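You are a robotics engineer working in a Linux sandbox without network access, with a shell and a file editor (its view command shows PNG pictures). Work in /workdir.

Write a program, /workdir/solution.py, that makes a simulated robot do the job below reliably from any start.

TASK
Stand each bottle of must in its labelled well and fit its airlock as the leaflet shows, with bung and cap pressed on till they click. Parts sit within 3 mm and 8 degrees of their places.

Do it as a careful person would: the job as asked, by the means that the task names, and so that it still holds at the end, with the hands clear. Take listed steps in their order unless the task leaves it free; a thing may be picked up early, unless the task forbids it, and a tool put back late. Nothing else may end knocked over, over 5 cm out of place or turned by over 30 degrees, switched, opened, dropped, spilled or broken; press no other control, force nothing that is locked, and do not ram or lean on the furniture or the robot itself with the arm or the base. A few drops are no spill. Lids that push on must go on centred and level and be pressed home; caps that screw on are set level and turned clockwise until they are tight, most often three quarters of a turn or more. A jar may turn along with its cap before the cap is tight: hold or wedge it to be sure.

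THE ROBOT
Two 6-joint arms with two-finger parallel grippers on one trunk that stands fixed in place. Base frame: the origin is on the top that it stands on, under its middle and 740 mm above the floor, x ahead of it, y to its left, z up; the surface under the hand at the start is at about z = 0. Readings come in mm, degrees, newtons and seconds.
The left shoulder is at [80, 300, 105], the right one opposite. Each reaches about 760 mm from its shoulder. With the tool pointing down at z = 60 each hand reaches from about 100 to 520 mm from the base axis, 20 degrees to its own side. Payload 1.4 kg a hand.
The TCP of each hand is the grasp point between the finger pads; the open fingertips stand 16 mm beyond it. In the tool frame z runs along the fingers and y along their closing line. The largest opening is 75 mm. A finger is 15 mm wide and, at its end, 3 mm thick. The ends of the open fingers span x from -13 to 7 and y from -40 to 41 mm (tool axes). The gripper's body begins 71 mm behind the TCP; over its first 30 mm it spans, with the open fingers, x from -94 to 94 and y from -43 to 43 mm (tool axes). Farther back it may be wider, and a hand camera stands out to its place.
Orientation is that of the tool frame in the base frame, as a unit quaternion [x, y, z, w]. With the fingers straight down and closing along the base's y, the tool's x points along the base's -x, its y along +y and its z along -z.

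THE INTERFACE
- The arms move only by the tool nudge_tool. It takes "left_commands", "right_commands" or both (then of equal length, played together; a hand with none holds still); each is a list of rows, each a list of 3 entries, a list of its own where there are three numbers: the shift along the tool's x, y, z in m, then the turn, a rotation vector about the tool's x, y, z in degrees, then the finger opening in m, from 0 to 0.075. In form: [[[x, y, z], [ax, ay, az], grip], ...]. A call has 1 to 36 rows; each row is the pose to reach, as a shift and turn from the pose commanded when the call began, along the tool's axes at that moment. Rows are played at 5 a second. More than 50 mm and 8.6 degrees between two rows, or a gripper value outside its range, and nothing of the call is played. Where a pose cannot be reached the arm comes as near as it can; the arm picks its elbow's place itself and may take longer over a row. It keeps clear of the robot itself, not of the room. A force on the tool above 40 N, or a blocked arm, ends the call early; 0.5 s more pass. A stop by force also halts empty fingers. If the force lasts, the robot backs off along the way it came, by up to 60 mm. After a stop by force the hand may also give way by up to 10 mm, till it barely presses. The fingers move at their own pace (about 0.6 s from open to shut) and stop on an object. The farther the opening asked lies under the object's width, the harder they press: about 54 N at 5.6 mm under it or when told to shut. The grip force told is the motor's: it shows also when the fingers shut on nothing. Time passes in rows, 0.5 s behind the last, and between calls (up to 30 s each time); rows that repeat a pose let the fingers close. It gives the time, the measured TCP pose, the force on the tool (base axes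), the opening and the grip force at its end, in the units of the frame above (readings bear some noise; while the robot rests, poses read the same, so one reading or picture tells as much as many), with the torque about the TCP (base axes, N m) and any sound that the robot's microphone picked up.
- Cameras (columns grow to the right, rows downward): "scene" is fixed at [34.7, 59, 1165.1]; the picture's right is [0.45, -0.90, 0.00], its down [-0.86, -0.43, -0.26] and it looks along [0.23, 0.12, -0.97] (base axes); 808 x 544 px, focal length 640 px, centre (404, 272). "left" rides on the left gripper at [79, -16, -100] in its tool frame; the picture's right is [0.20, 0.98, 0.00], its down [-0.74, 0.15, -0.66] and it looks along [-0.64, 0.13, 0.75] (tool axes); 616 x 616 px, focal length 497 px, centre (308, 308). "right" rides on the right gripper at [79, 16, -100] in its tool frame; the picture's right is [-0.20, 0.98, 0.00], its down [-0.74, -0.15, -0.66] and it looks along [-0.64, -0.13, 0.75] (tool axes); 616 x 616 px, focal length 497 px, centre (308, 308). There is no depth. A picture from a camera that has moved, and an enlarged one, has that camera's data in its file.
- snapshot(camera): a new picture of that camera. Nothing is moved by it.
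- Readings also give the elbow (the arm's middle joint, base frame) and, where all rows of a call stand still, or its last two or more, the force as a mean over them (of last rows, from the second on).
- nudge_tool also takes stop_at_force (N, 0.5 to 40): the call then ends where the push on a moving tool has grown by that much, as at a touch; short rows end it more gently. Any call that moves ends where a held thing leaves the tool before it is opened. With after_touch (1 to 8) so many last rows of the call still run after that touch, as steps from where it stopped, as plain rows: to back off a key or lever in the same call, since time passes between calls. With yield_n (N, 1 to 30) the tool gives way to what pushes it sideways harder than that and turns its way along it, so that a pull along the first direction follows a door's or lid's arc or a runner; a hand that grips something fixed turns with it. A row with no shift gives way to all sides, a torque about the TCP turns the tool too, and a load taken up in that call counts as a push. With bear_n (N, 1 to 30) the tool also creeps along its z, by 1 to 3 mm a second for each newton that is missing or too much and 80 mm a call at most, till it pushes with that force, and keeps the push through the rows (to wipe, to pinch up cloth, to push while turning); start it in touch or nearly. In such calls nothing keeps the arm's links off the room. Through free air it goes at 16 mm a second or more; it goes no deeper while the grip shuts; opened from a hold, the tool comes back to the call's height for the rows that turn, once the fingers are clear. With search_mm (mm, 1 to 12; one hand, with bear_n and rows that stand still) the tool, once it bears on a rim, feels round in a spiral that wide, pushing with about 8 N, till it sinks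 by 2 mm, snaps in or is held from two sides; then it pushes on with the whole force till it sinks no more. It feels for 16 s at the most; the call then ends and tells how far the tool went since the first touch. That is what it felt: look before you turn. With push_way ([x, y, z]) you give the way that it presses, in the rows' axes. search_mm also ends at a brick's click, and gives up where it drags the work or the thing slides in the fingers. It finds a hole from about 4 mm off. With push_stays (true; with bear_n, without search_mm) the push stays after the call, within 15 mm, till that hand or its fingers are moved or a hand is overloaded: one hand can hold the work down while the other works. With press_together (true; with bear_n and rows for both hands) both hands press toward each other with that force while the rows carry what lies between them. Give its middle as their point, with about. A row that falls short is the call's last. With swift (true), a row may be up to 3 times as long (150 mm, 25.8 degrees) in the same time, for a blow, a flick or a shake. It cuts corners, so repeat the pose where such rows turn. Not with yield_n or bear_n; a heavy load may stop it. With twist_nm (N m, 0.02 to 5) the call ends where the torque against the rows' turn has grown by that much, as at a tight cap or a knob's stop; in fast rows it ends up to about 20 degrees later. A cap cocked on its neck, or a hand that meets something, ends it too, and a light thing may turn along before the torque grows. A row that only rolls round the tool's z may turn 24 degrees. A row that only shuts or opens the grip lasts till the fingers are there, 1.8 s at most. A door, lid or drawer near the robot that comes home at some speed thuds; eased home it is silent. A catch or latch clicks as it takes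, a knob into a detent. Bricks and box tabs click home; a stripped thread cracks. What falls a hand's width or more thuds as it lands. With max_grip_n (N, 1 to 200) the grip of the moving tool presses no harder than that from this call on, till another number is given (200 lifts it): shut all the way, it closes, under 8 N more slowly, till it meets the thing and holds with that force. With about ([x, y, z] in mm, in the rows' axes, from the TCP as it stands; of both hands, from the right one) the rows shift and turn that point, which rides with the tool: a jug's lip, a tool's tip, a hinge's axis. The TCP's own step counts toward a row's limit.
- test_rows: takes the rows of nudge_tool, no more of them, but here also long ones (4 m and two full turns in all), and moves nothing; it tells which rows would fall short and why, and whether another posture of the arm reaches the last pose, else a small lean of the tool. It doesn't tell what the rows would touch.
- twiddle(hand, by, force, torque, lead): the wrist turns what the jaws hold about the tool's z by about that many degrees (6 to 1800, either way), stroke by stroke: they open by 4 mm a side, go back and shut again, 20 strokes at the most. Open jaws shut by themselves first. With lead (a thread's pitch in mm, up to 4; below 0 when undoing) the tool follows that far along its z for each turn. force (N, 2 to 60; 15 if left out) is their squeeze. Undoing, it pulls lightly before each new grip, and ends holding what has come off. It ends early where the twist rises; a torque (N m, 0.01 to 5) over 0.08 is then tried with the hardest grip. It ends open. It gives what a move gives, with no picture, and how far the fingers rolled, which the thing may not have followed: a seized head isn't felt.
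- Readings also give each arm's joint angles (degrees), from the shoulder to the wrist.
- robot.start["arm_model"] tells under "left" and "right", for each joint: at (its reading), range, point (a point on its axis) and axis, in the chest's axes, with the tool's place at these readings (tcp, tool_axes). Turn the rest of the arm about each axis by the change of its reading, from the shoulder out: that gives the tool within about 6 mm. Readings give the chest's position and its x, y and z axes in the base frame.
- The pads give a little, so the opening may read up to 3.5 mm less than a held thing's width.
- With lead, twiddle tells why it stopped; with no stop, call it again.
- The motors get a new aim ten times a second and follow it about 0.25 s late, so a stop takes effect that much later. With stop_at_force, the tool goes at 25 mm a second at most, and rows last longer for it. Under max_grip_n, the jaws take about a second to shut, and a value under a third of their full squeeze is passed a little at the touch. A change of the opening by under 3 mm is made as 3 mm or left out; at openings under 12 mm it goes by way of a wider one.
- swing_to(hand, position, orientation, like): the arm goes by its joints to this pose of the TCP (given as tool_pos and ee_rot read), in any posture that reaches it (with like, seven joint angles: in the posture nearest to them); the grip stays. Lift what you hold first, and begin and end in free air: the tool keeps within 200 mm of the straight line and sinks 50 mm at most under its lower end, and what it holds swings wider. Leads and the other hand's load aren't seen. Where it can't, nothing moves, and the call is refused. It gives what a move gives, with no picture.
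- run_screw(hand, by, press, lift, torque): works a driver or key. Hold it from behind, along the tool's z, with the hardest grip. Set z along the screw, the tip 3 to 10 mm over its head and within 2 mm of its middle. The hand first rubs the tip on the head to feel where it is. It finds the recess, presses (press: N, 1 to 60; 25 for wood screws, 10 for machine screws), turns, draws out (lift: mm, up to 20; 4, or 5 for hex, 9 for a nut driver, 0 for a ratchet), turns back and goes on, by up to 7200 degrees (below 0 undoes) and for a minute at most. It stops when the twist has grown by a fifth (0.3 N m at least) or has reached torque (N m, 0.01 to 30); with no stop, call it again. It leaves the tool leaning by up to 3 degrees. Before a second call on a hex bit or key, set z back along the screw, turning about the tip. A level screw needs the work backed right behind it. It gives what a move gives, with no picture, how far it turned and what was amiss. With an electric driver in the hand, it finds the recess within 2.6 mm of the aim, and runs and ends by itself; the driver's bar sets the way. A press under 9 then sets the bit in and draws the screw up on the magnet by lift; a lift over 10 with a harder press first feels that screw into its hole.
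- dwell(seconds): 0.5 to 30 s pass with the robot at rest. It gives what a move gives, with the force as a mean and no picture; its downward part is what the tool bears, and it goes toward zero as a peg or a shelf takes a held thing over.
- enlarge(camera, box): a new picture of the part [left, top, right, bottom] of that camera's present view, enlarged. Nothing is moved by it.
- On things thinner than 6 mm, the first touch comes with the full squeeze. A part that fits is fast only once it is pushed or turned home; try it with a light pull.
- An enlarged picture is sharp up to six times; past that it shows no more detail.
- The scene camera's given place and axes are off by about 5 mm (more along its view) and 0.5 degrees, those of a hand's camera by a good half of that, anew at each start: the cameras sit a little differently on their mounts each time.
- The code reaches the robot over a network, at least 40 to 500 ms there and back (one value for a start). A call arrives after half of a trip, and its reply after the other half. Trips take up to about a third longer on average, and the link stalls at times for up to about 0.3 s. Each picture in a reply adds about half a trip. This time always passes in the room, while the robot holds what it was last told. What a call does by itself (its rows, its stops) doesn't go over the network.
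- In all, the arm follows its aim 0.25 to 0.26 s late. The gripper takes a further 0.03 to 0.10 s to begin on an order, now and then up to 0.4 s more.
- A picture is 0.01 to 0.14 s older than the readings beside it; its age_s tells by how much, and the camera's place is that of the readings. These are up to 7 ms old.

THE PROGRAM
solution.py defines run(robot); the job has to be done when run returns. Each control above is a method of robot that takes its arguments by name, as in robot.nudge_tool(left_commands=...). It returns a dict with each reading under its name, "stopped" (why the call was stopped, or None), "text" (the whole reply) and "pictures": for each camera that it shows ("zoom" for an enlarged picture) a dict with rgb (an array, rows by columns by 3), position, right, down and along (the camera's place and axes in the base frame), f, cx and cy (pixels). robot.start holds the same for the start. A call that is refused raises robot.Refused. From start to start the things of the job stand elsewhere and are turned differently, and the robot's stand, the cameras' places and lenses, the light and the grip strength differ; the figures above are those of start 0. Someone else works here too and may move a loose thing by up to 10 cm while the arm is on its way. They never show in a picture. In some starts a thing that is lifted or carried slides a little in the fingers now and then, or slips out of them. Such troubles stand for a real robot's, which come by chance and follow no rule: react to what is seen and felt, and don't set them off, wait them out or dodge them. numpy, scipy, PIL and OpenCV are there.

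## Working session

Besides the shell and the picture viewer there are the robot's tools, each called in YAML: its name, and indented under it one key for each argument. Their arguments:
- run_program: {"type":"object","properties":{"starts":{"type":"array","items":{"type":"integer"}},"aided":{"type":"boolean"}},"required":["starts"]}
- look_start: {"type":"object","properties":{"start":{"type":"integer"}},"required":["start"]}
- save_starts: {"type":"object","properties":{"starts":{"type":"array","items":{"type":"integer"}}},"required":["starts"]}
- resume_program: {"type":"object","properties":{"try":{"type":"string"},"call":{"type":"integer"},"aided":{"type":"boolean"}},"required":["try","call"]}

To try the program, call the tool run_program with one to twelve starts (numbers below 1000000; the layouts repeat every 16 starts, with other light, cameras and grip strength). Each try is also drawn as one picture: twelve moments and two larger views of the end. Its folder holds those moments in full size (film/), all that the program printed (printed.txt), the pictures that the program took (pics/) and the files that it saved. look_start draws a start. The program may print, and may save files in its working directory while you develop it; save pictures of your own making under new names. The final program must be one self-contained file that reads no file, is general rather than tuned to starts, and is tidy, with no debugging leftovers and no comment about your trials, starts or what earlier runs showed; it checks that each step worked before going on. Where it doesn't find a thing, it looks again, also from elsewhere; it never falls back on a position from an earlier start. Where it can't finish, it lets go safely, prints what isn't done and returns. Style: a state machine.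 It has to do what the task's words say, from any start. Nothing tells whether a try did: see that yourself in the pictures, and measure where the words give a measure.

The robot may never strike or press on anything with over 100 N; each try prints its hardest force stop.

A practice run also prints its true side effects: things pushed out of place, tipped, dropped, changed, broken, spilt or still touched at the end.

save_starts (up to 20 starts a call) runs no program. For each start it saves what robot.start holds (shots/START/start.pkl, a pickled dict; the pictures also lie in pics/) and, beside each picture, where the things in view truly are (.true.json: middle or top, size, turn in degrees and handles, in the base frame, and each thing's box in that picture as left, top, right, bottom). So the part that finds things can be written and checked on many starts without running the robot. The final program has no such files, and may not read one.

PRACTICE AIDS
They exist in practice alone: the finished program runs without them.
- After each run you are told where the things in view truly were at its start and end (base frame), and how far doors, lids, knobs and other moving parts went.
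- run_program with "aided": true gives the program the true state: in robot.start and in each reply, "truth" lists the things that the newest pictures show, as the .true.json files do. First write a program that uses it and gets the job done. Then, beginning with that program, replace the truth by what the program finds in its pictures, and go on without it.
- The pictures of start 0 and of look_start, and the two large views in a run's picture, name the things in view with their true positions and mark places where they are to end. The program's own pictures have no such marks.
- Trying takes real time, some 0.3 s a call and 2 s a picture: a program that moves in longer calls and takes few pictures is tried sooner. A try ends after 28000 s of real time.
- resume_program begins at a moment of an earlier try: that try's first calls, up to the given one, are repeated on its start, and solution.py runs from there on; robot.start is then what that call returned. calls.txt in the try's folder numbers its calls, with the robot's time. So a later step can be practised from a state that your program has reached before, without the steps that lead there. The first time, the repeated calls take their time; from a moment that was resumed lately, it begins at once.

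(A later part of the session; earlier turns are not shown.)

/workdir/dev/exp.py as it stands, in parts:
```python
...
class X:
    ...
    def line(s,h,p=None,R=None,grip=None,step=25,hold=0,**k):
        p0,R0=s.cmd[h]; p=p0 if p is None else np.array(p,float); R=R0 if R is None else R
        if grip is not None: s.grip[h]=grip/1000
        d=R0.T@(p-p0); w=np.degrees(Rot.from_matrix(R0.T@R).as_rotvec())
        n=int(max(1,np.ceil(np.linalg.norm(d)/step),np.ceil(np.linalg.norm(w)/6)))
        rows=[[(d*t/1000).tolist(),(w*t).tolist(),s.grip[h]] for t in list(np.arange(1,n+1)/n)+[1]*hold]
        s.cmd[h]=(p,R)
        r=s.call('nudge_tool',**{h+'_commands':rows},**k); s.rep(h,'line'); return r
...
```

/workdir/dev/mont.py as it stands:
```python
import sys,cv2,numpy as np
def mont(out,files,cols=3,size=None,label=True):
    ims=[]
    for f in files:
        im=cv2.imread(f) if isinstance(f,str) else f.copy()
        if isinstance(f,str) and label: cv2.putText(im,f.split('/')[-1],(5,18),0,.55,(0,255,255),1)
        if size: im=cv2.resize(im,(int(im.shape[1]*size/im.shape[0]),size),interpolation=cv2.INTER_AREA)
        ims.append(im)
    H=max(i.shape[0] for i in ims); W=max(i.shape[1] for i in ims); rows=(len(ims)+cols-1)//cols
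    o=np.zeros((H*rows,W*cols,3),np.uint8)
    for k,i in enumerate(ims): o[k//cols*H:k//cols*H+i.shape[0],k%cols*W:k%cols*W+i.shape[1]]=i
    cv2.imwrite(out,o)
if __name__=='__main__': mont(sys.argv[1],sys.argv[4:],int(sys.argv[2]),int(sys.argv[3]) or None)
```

View /workdir/v/a.png

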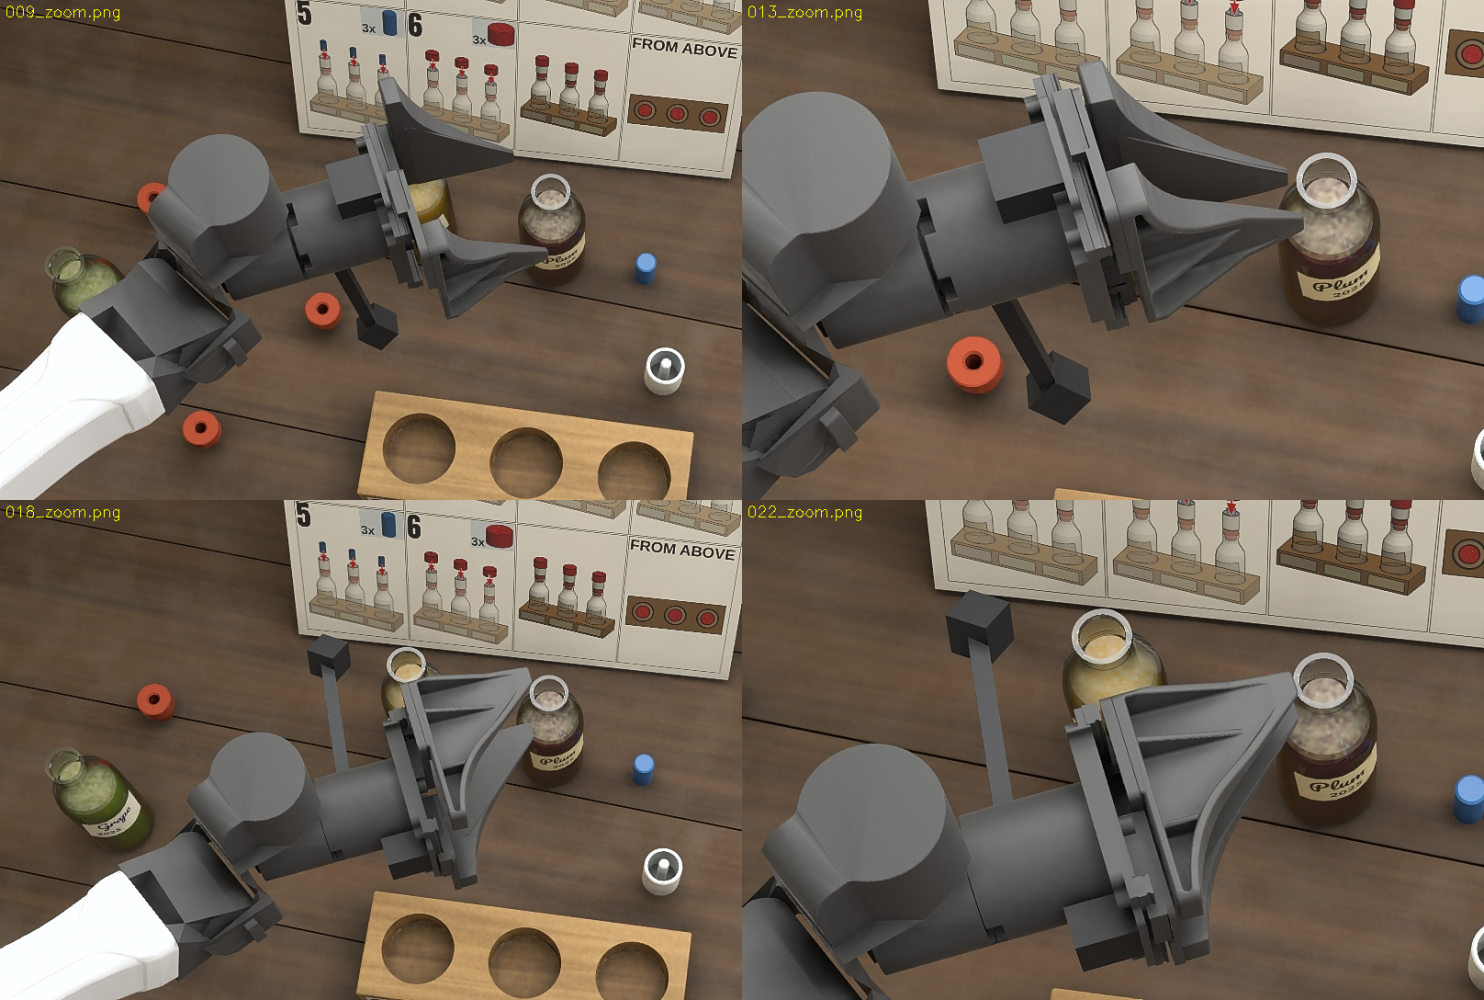

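```bash
cd /workdir; cat > dev/vis0.py <<'EOF'
import numpy as np, cv2
from scipy import ndimage
from scipy.spatial.transform import Rotation as Rot
def unit(v):
    v=np.asarray(v,float); return v/np.maximum(np.linalg.norm(v,axis=-1,keepdims=True),1e-12)
def rotm(w): return Rot.from_rotvec(w).as_matrix()
class View:
    def __init__(s,pic):
        s.rgb=pic['rgb'].astype(np.float32); s.h,s.w=s.rgb.shape[:2]
        s.pos=np.array(pic['position'],float)
        u,_,vt=np.linalg.svd(np.array([pic['right'],pic['down'],pic['along']],float).T); s.R=u@vt
        s.f=pic['f']; s.c=np.array([pic['cx'],pic['cy']])-.5
        s.smooth=cv2.GaussianBlur(s.rgb,(0,0),.8)
    def project(s,P):
        d=(np.asarray(P,float)-s.pos)@s.R
        return s.c+s.f*d[...,:2]/np.maximum(d[...,2:],1e-3)
    def depth(s,P): return (np.asarray(P,float)-s.pos)@s.R[:,2]
    def ray(s,uv):
        uv=(np.asarray(uv,float)-s.c)/s.f
        return unit(np.concatenate([uv,np.ones_like(uv[...,:1])],-1)@s.R.T)
    def hit(s,uv,z):
        d=s.ray(uv); return s.pos+d*((z-s.pos[2])/d[...,2:])
    def sample(s,uv,img=None):
        uv=uv.astype(np.float32); sh=uv.shape[:-1]; uv=uv.reshape(sh[0],-1,2)
        o=cv2.remap(s.smooth if img is None else img,uv[...,0],uv[...,1],cv2.INTER_LINEAR,borderMode=cv2.BORDER_REPLICATE)
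        return o.reshape(sh+o.shape[2:])
class Lathe:
    def __init__(s,prof):
        s.p=np.array(prof,float); d=np.diff(s.p,axis=0); s.n=unit(np.c_[d[:,1],-d[:,0]]); s.len=np.linalg.norm(d,axis=1)
        s.z0=s.p[:,1].min(); s.top=s.p[:,1].max(); s.r=s.p[:,0].max()
        s.mask=np.zeros((int((s.top-s.z0)*10)+5,int(s.r*10)+5),np.uint8)
        cv2.fillPoly(s.mask,[np.round((s.p-[0,s.z0-.2])*10).astype(np.int32)],1)
        s.mask=cv2.erode(s.mask,np.ones((3,3),np.uint8))>0
    def inside(s,P):
        i=np.clip(np.round((P[...,2]-s.z0+.2)*10).astype(int),0,s.mask.shape[0]-1)
        j=np.clip(np.round(np.hypot(P[...,0],P[...,1])*10).astype(int),0,s.mask.shape[1]-1)
        return s.mask[i,j]
    def blocked(s,P,D,start=.5):
        t=np.arange(start,2.6*s.r,max(.5,s.r/30))
        return s.inside(P[:,None]+D[:,None]*t[:,None]).any(1)
    def points(s,eye,step,fixed=None):
        """rows: segment, fraction, phi, type"""
        rho,a0=np.hypot(eye[0],eye[1]),np.arctan2(eye[1],eye[0]); out=[]
        face=lambda k,i,c:s.n[k,0]*(rho*c-s.p[i,0])+s.n[k,1]*(eye[2]-s.p[i,1])>0
        for i in range(1,len(s.p)-1):
            r=s.p[i,0]
            if r<.5: continue
            m=max(8,int(2*np.pi*r/step)); ph=(np.arange(m)+.5)*2*np.pi/m
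            f0,f1=face(i-1,i,np.cos(ph)),face(i,i,np.cos(ph))
            turn=s.n[i-1,0]*s.n[i,1]-s.n[i-1,1]*s.n[i,0]
            sil=(f0^f1)&(turn>0); cre=f0&f1&(abs(turn)>.45)
            for sel,ty in((sil,0),(cre,2)):
                out+=[(i,0,p+a0,ty) for p in ph[sel]]
        for k in range(len(s.n)):
            if s.n[k,0]<.05 or s.len[k]<1.5: continue
            c=(s.p[k,0]-s.n[k,1]*(eye[2]-s.p[k,1])/s.n[k,0])/max(rho,1e-6)
            if abs(c)>=1: continue
            m=max(1,int(s.len[k]/step))
            out+=[(k,(j+.5)/m,a0+sg*np.arccos(c),1) for j in range(m) for sg in(1,-1)]
        A=np.array(out); P,T,N=s.at(A); D=unit(eye-P)
        ok=~s.blocked(P+.1*N,D)
        A,P,T,N,D=A[ok],P[ok],T[ok],N[ok],D[ok]
        outer=(A[:,3]<2)&~s.blocked(P+.3*N,-D)
        return A,P,T,N,outer
    def at(s,A):
        k=A[:,0].astype(int); rz=s.p[k]+(s.p[k+1]-s.p[k])*A[:,1:2]; c,n=np.cos(A[:,2]),np.sin(A[:,2])
        up=lambda v:np.c_[v[:,0]*c,v[:,0]*n,v[:,1]]
        limb=A[:,3:4]==1
        T=np.where(limb,up(unit(s.p[k+1]-s.p[k])),np.c_[-n,c,0*c])
        N=up(np.where(limb,s.n[k],unit(s.n[k]+s.n[k-1])))
        return up(rz),T,N
def normals(v,P,T,N):
    uv=v.project(P); t=unit(v.project(P+.1*T)-uv); n=np.c_[t[:,1],-t[:,0]]
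    n*=np.where(((v.project(P+.1*N)-uv)*n).sum(1)<0,-1,1)[:,None]
    return uv,n
def find_edges(v,uv,n,reach):
    L=int(np.ceil(reach))+3; k=np.arange(-L,L+1.); t=np.c_[-n[:,1],n[:,0]]
    pr=v.sample(uv[:,None,None]+n[:,None,None]*k[None,:,None,None]+t[:,None,None]*np.array([-1.5,0,1.5])[None,None,:,None]).mean(2)
    g=np.linalg.norm(pr[:,2:]-pr[:,:-2],axis=2)/2
    c=g[:,1:-1]; kk=k[2:-2]
    peak=(c>=g[:,:-2])&(c>g[:,2:])
    sc=peak*np.sqrt(c)*np.exp(-.5*(kk/reach)**2)
    b=sc.argmax(1); i=np.arange(len(b)); a,m,z=g[i,b],g[i,b+1],g[i,b+2]
    d=kk[b]+np.clip(.5*(a-z)/np.minimum(a-2*m+z,-1e-6),-.5,.5)
    return d,m*peak[i,b]
def draw(v,uv,col,img=None,sc=1):
    img=cv2.resize(v.rgb[...,::-1].astype(np.uint8),None,fx=sc,fy=sc) if img is None else img
    for p in uv:
        if np.isfinite(p).all() and abs(p).max()<5000: cv2.circle(img,tuple(np.round(((p+.5)*sc-.5)*8).astype(int).tolist()),8,col,-1,cv2.LINE_AA,3)
    return img
def load(path):
    import json
    p=json.load(open(path[:-4]+'.json')); p['rgb']=cv2.imread(path)[...,::-1]; return View(p)
EOF
cat > dev/dims.py <<'EOF'
import sys; sys.path.insert(0,'/workdir/dev')
from vis0 import *
from scipy.optimize import least_squares
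np.set_printoptions(precision=2,suppress=True,linewidth=150)
def cap(d): R,H,c,c2=d; return [(0,0),(R,0),(R,H-c),(R-c2,H),(0,H)]
def bung(d): R,H,c,r,h,c2,ri,ci=d; return [(0,0),(r-c2,0),(r,c2),(r,h),(R,h),(R,H-c),(R-c,H),(ri+ci,H),(ri,H-ci),(ri,H-20),(0,H-20)]
def cup(d): R,H,c,r,h,ri,rt,ht,ct=d; return [(0,0),(r-.8,0),(r,.8),(r,h),(R,h),(R,H-c),(R-c,H),(ri,H),(ri,h+3),(rt,h+3),(rt,ht-ct),(rt-ct,ht),(0,ht)]
def calib(fn,d0,free,obs,out,reaches=(10,6,4,3,2,2,2)):
    d=np.array(d0,float); poses=[(np.array(c,float),R) for _,c,R in obs]
    for it,reach in enumerate(reaches):
        data=[]
        for (v,_,_),(c,R) in zip(obs,poses):
            sh=Lathe(fn(d)); A,P,T,N,outer=sh.points(R.T@(v.pos-c),.6)
            uv,n=normals(v,c+P@R.T,T@R.T,N@R.T); e,g=find_edges(v,uv,n,reach)
            ok=(g>1.5)&(uv>4).all(1)&(uv<[v.w-4,v.h-4]).all(1)
            data.append((A[ok],(uv+e[:,None]*n)[ok],n[ok],np.minimum(g[ok]/6,1)))
        def res(x):
            dd=d.copy(); dd[free]+=x[:len(free)]; sh=Lathe.__new__(Lathe); sh.p=np.array(fn(dd)); df=np.diff(sh.p,axis=0); sh.n=unit(np.c_[df[:,1],-df[:,0]]); o=[x[:len(free)]*(.3 if it>0 else 3)]
            for k,((v,_,_),(c,R),(A,E,n,w)) in enumerate(zip(obs,poses,data)):
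                y=x[len(free)+5*k:][:5]; R2=R@rotm([y[3]/50,y[4]/50,0])
                o.append(((v.project(c+y[:3]+sh.at(A)[0]@R2.T)-E)*n).sum(1)*w)
            return np.concatenate(o)
        r=least_squares(res,np.zeros(len(free)+5*len(obs)),loss='cauchy',f_scale=reach/5); x=r.x
        d[free]+=x[:len(free)]
        poses=[(c+x[len(free)+5*k:][:3],R@rotm([x[len(free)+5*k+3]/50,x[len(free)+5*k+4]/50,0])) for k,(c,R) in enumerate(poses)]
    print(fn.__name__,d,'med',np.median(abs(r.fun)))
    ims=[]
    for (v,c0,_),(c,R) in zip(obs,poses):
        print('  ',c,'axis',np.degrees(R[:,2])[:2])
        A,P,T,N,outer=Lathe(fn(d)).points(R.T@(v.pos-c),1.2); ims.append(draw(v,v.project(c+P@R.T),(0,255,0)))
    return d,poses,ims
def init(v,sh,top_uv,width,R=np.eye(3)):
    ray=v.ray(top_uv); dist=v.f*2*sh[0]/width/(ray@v.R[:,2])
    return (v,v.pos+ray*dist-R[:,2]*sh[1],R)
if __name__=='__main__':
    P='runs/004_start12/pics/'; k=616/500; ims=[]
    RR=(25,20,15,10,6,4,3,2,2,2)
    ims+=calib(cap,[20.5,24,1.8,1.8],[1,2,3],[init(load(P+'028_zoom.png'),(20.5,24),np.array([243,267])*k,262*k)],0,RR)[2]
    ims+=calib(cap,[9.5,33,1.5,1.5],[1,2,3],[init(load(P+'035_zoom.png'),(9.5,33),np.array([237,295])*616/540,132*616/540)],0,RR)[2]
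    ims+=calib(cup,[17,56,1,5.5,16,14,5,64,1],[1,2,3,4,5,6,7,8],[init(load(P+'020_zoom.png'),(17,56),np.array([286,295])*k,160*k)],0,RR)[2]
    ims+=calib(bung,[16,28,1,12,14,1.5,5,1.5],[2,3,4,6,7],[init(load(P+'013_zoom.png'),(16,28),np.array([266,135])*k,208*k)],0,RR)[2]
    from mont import mont; mont('v/a.png',ims,2)
EOF
time python3 dev/dims.py
```

```text
cap [20.5  22.45  0.19 -0.05] med 0.08654790636223555
   [ 298.45 -254.61   -6.81] axis [2.16 0.51]
cap [ 9.5  31.77  0.07 -0.03] med 0.10804750735397572
   [503.92 -96.83  -5.87] axis [1.62 0.34]
cup [17.   55.22  1.01  4.57 20.28 13.84  4.57 62.03  0.02] med 0.07455996717270855
   [ 367.46 -488.13   -6.38] axis [ 1.96 -0.52]
bung [16.   28.    1.02 10.98 15.96  1.5   4.92  1.63] med 0.08481594023784327
   [266.46 274.55   2.04] axis [-0.14 -1.93]
real	0m1.561s
user	0m1.960s
sys	0m0.113s
```

View /workdir/v/a.png

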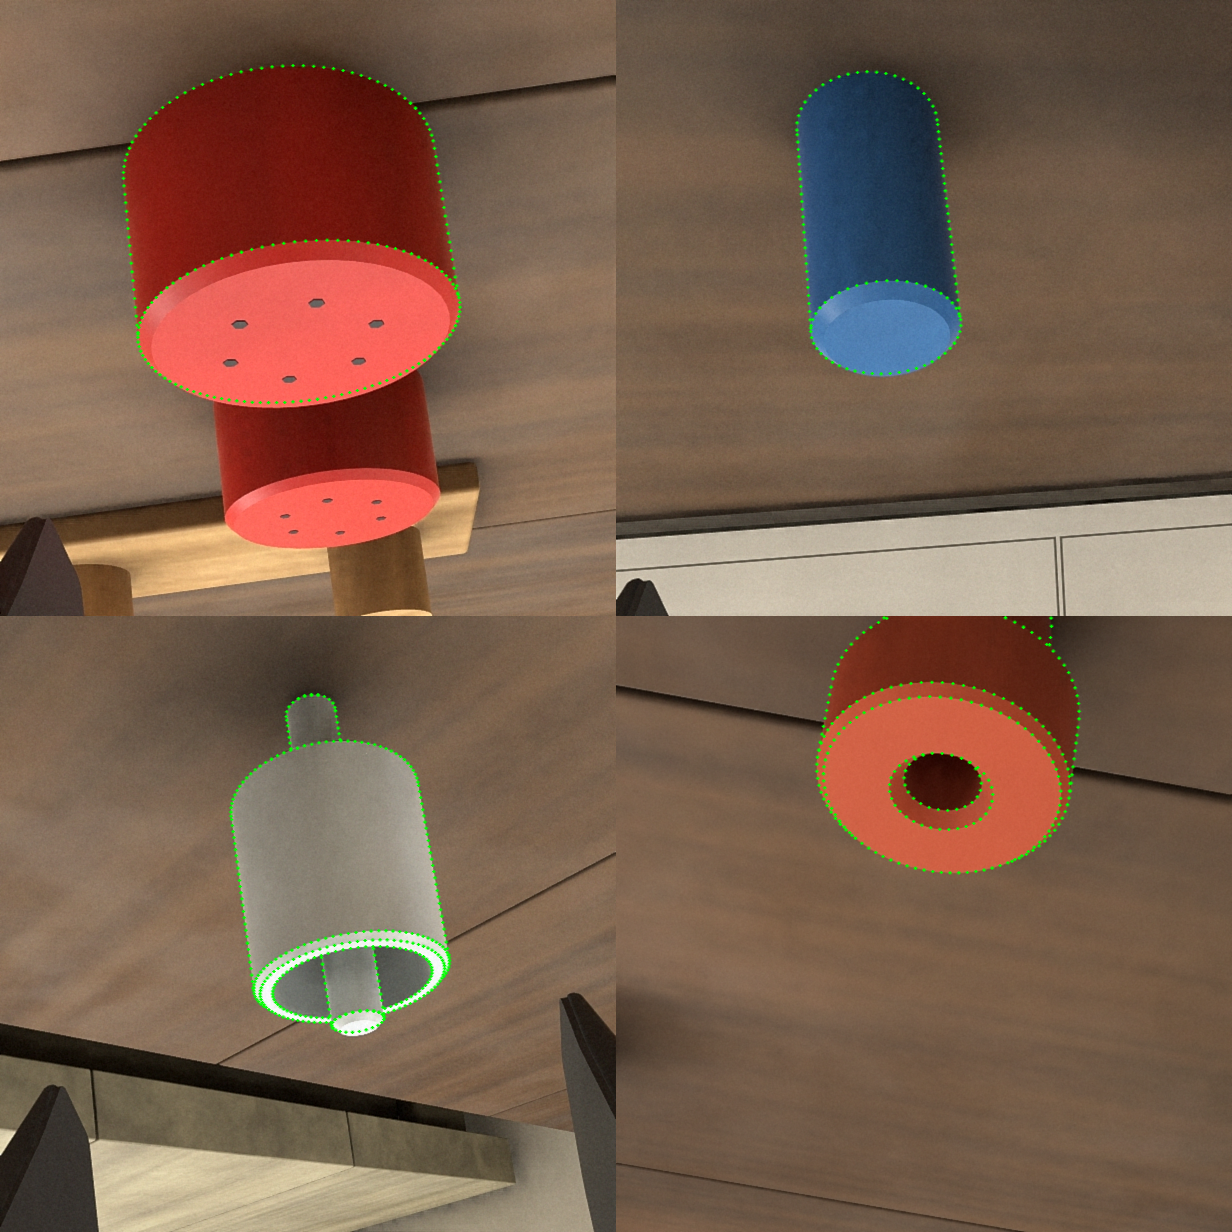

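```bash
cd /workdir; cat > dev/dims2.py <<'EOF'
from dims import *
P='runs/004_start12/pics/'; k=616/500; ims=[]
def two(fn,d,free,obs):
    import io,contextlib
    with contextlib.redirect_stdout(io.StringIO()): d,ps,_=calib(fn,d,[],obs,0,(25,20,15,10,6,4))
    obs=[(o[0],)+p for o,p in zip(obs,ps)]
    return calib(fn,d,free,obs,0,(4,3,3,2,2,2,2))
two(cap,[20.5,24,1.8,1.8],[1,2,3],[init(load(P+'028_zoom.png'),(20.5,24),np.array([243,267])*k,262*k)])
two(cap,[9.5,33.3,1.5,1.5],[1,2,3],[init(load(P+'035_zoom.png'),(9.5,33),np.array([237,295])*616/540,132*616/540)])
two(cup,[17,55.3,1,4.55,20.3,13.9,4.55,63.5,1.3],[1,2,3,4,5,6,7,8],[init(load(P+'020_zoom.png'),(17,56),np.array([286,295])*k,160*k)])
v=load(P+'012_left.png')
two(bung,[16,28,1,11,16,1.5,5,1.5],[2,3,4,5],[init(v,(16,28),np.array([280,58])*k,87*k),init(v,(16,28),np.array([143,172])*k,49*k)])
import cv2
from mont import mont
a=cv2.imread(P+'042_zoom.png'); b=cv2.imread(P+'049_zoom.png')
mont('v/a.png',[cv2.resize(a[::-1,::-1],None,fx=1.5,fy=1.5),cv2.resize(b[::-1,::-1],None,fx=1.5,fy=1.5)],2)
print(open(P+'042_zoom.json').read())
EOF
cd /workdir; PYTHONPATH=dev python3 dev/dims2.py
```

```text
Traceback (most recent call last):
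  File "/workdir/dev/dims2.py", line 1, in <module>
    from dims import *
  File "/workdir/dev/dims.py", line 2, in <module>
    from vis0 import *
  File "/workdir/dev/vis0.py", line 1, in <module>
    import numpy as np, cv2
ModuleNotFoundError: No module named 'cv2'
```

View /workdir/v/a.png

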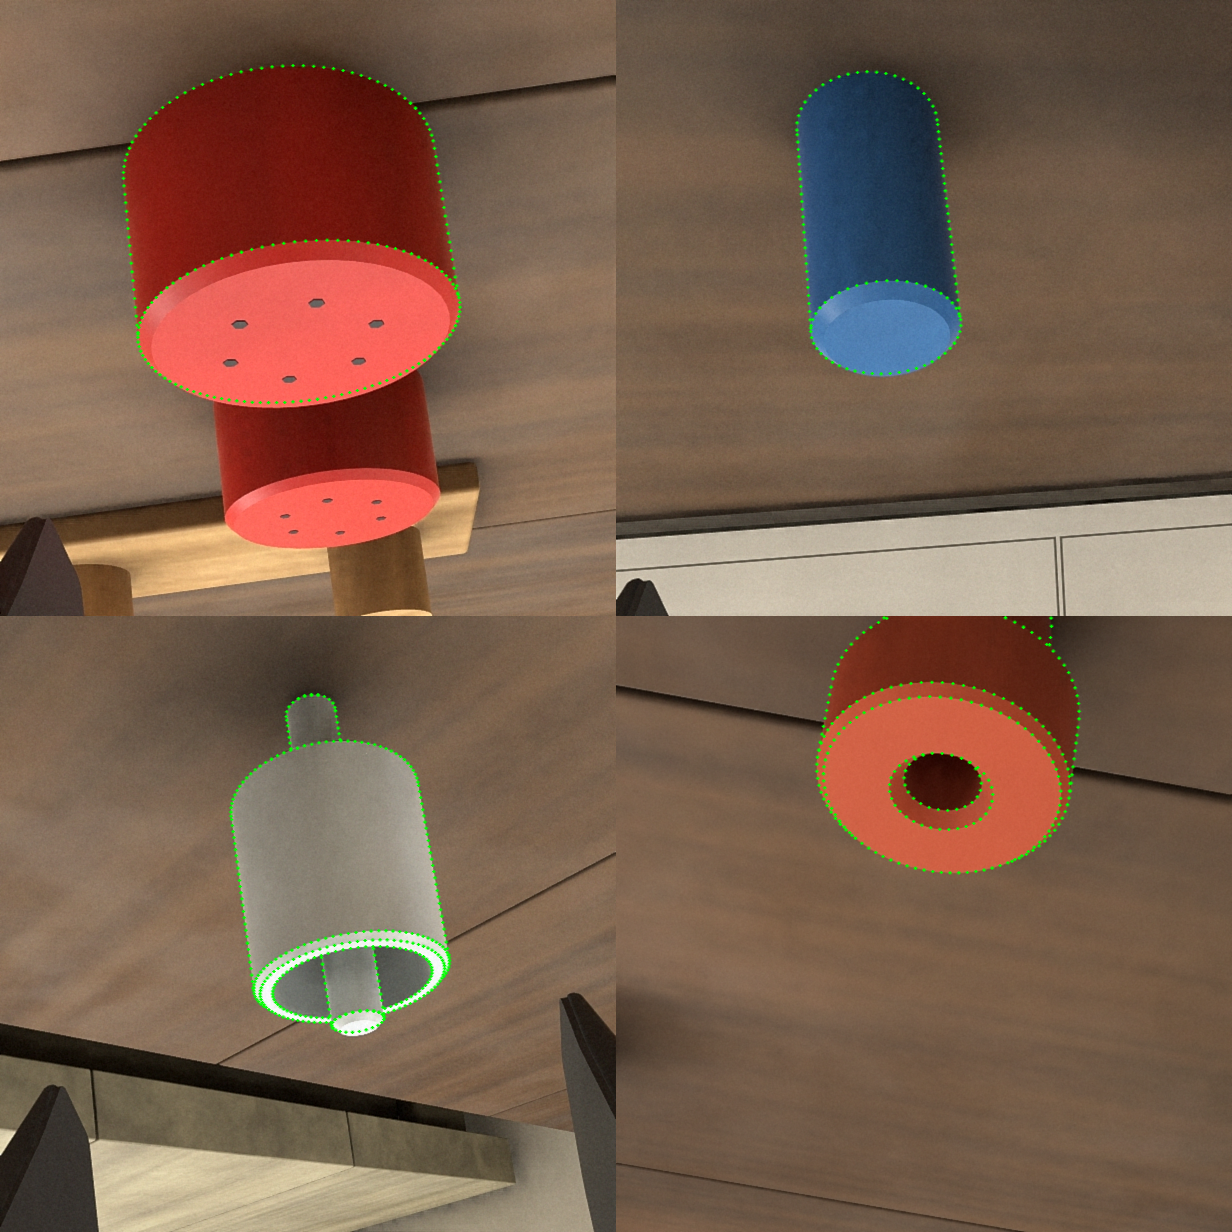

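```bash
cd /workdir; sed -i "s#^mont(.*#mont('v/b.png',[a[::-1,::-1],b[::-1,::-1]],2)#" dev/dims2.py; python3 dev/dims2.py
```

```text
cap [20.5  23.92  1.52  1.49] med 0.08692850121818524
   [ 298.35 -254.61   -6.69] axis [2.11 0.51]
cap [ 9.5  33.14  1.52  1.51] med 0.10737251548093982
   [503.75 -96.86  -5.7 ] axis [1.78 0.36]
cup [17.   55.22  1.01  4.57 20.27 13.84  4.57 63.22  1.22] med 0.07283478986035304
   [ 367.46 -488.13   -6.37] axis [ 1.97 -0.53]
bung [16.   28.    0.98 11.23 15.89  0.12  5.    1.5 ] med 0.14484517530499574
   [266.8  274.49   1.87] axis [-0.28 -1.83]
   [398.99 191.89  -1.56] axis [-0.73 -2.03]
{"position": [171.8, 312.0, 192.1], "right": [-0.433, 0.8972, -0.0871], "down": [0.3311, 0.2482, 0.9104], "along": [0.8384, 0.3653, -0.4045], "f": 737.3, "cx": 341.4, "cy": 415.6, "age_s": 0.026}
```

View /workdir/v/b.png

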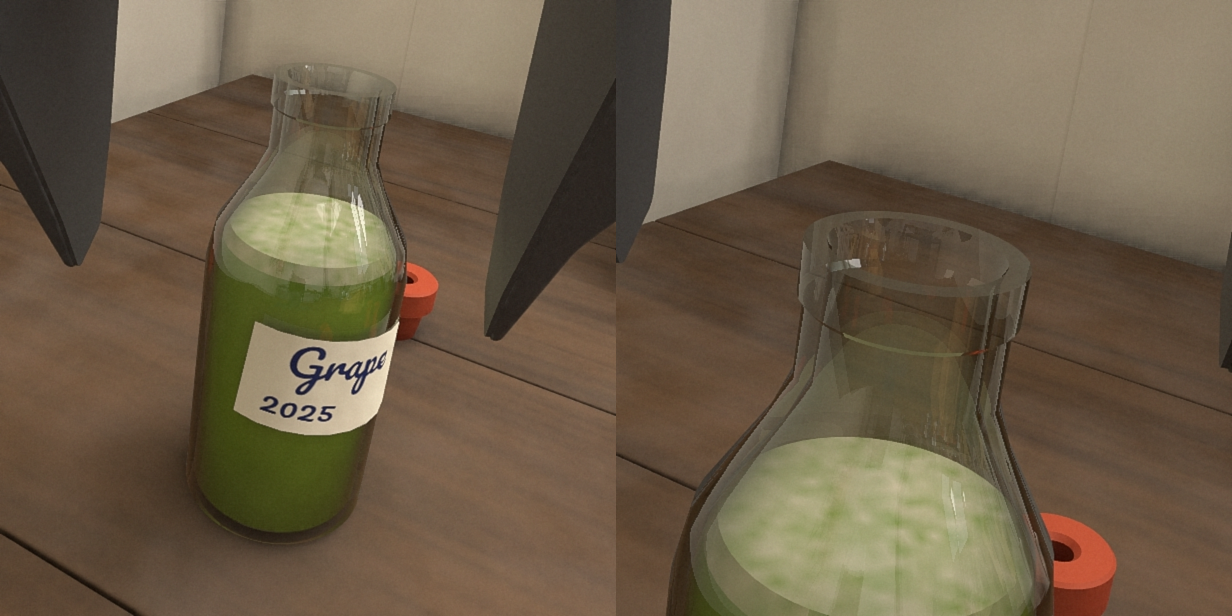

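```bash
cd /workdir; cat > dev/dims3.py <<'EOF'
from dims import *
from mont import mont
P='runs/004_start12/pics/'
v=load(P+'042_zoom.png'); v2=load(P+'049_zoom.png')
def bot(d): R,H,z1,r2,z2,rn,zn,rl,zl=d; return [(0,0),(R-3,0),(R,3),(R,z1),(r2,z2),(rn,zn),(rn,zl-1),(rl,zl),(rl,H),(12,H),(12,H-1),(0,H-1)]
F=lambda x,y:np.array([615-x,615-y],float)
# hand-picked outline points for a start
def unwarp(v,c,R,name):
    e=R.T@(v.pos-c); a0=np.arctan2(e[1],e[0]); rho=np.hypot(e[0],e[1])
    r,z=np.meshgrid(np.arange(-36,36,1/6),np.arange(148,-6,-1/6))
    ph=a0+np.sign(r)*np.arccos(abs(r)/rho)
    Pp=np.stack([abs(r)*np.cos(ph),abs(r)*np.sin(ph),z],-1)@R.T+c
    im=v.sample(v.project(Pp),v.rgb); im=np.clip((im/255)**.7*300,0,255).astype(np.uint8)[...,::-1].copy()
    for zz in range(0,150,10): cv2.line(im,(0,(148-zz)*6),(14,(148-zz)*6),(0,255,255)); cv2.putText(im,str(zz),(16,(148-zz)*6+4),0,.35,(0,255,255))
    for rr in range(-30,31,5): cv2.line(im,((rr+36)*6,0),((rr+36)*6,12),(0,255,255))
    return im
d=[30,142,88,26,99,14.5,120,16,132]
o1=init(v,(30,142),F(334,79),124*30/16); o2=init(v2,(30,142),F(917-616,252),226*30/16)
d,ps,ims=calib(bot,d,[],[o1,o2],0,(20,15,10,8,6,5,4))
d,ps,ims=calib(bot,d,[2,3,4,5,6,7,8],[(v,)+ps[0],(v2,)+ps[1]],0,(4,4,3,3,2,2,2))
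mont('v/a.png',[unwarp(v,*ps[0],''),unwarp(v2,*ps[1],''),ims[0][::-1,::-1][:,130:480].copy()],3)
EOF
python3 dev/dims3.py
```

```text
bot [ 30.  142.   88.   26.   99.   14.5 120.   16.  132. ] med 0.8006132967170082
   [353.87 382.14   1.15] axis [ 1.91 -1.29]
   [351.6  381.32   3.19] axis [-0.15 -1.29]
bot [ 30.   142.    86.25  24.88  99.33  14.9  119.34  15.82 132.98] med 0.4385478022061404
   [353.98 382.25   1.35] axis [ 1.3  -1.61]
   [353.8  383.25   2.78] axis [-0.55 -1.87]
```

View /workdir/v/a.png

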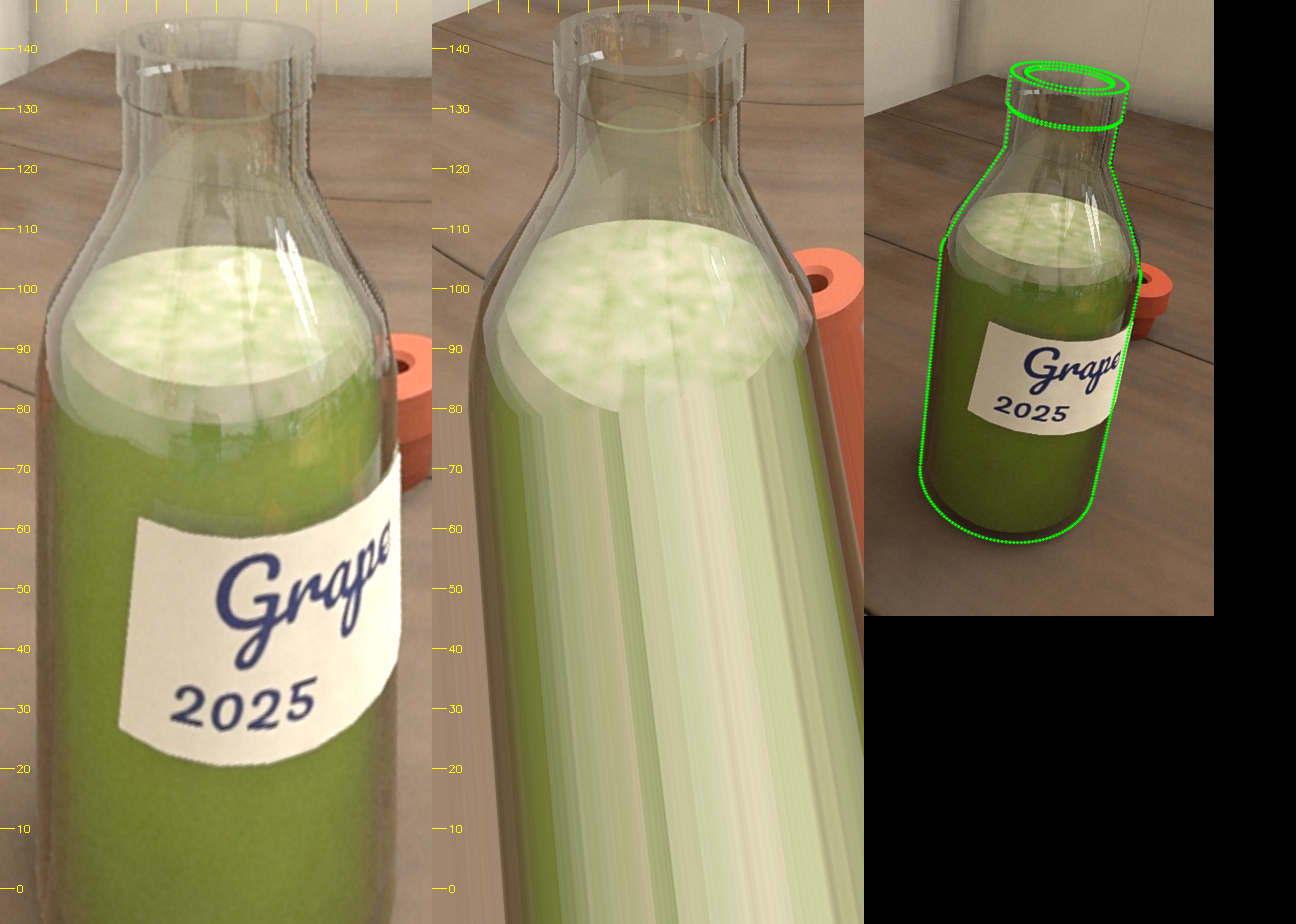

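```bash
cd /workdir; cat > dev/f1.py <<'EOF'
from vis0 import *
from mont import mont
P='runs/005_start12/pics/'
ims=[]
for n in ['028_left','037_left','046_left','029_right','038_right','047_right']:
    im=cv2.imread(P+n+'.png'); im=(255*(im/255.)**.55).astype(np.uint8)
    ims.append(im[150:616].copy())
mont('v/a.png',ims,3)
EOF
python3 dev/f1.py
```

```text
(no output)
```

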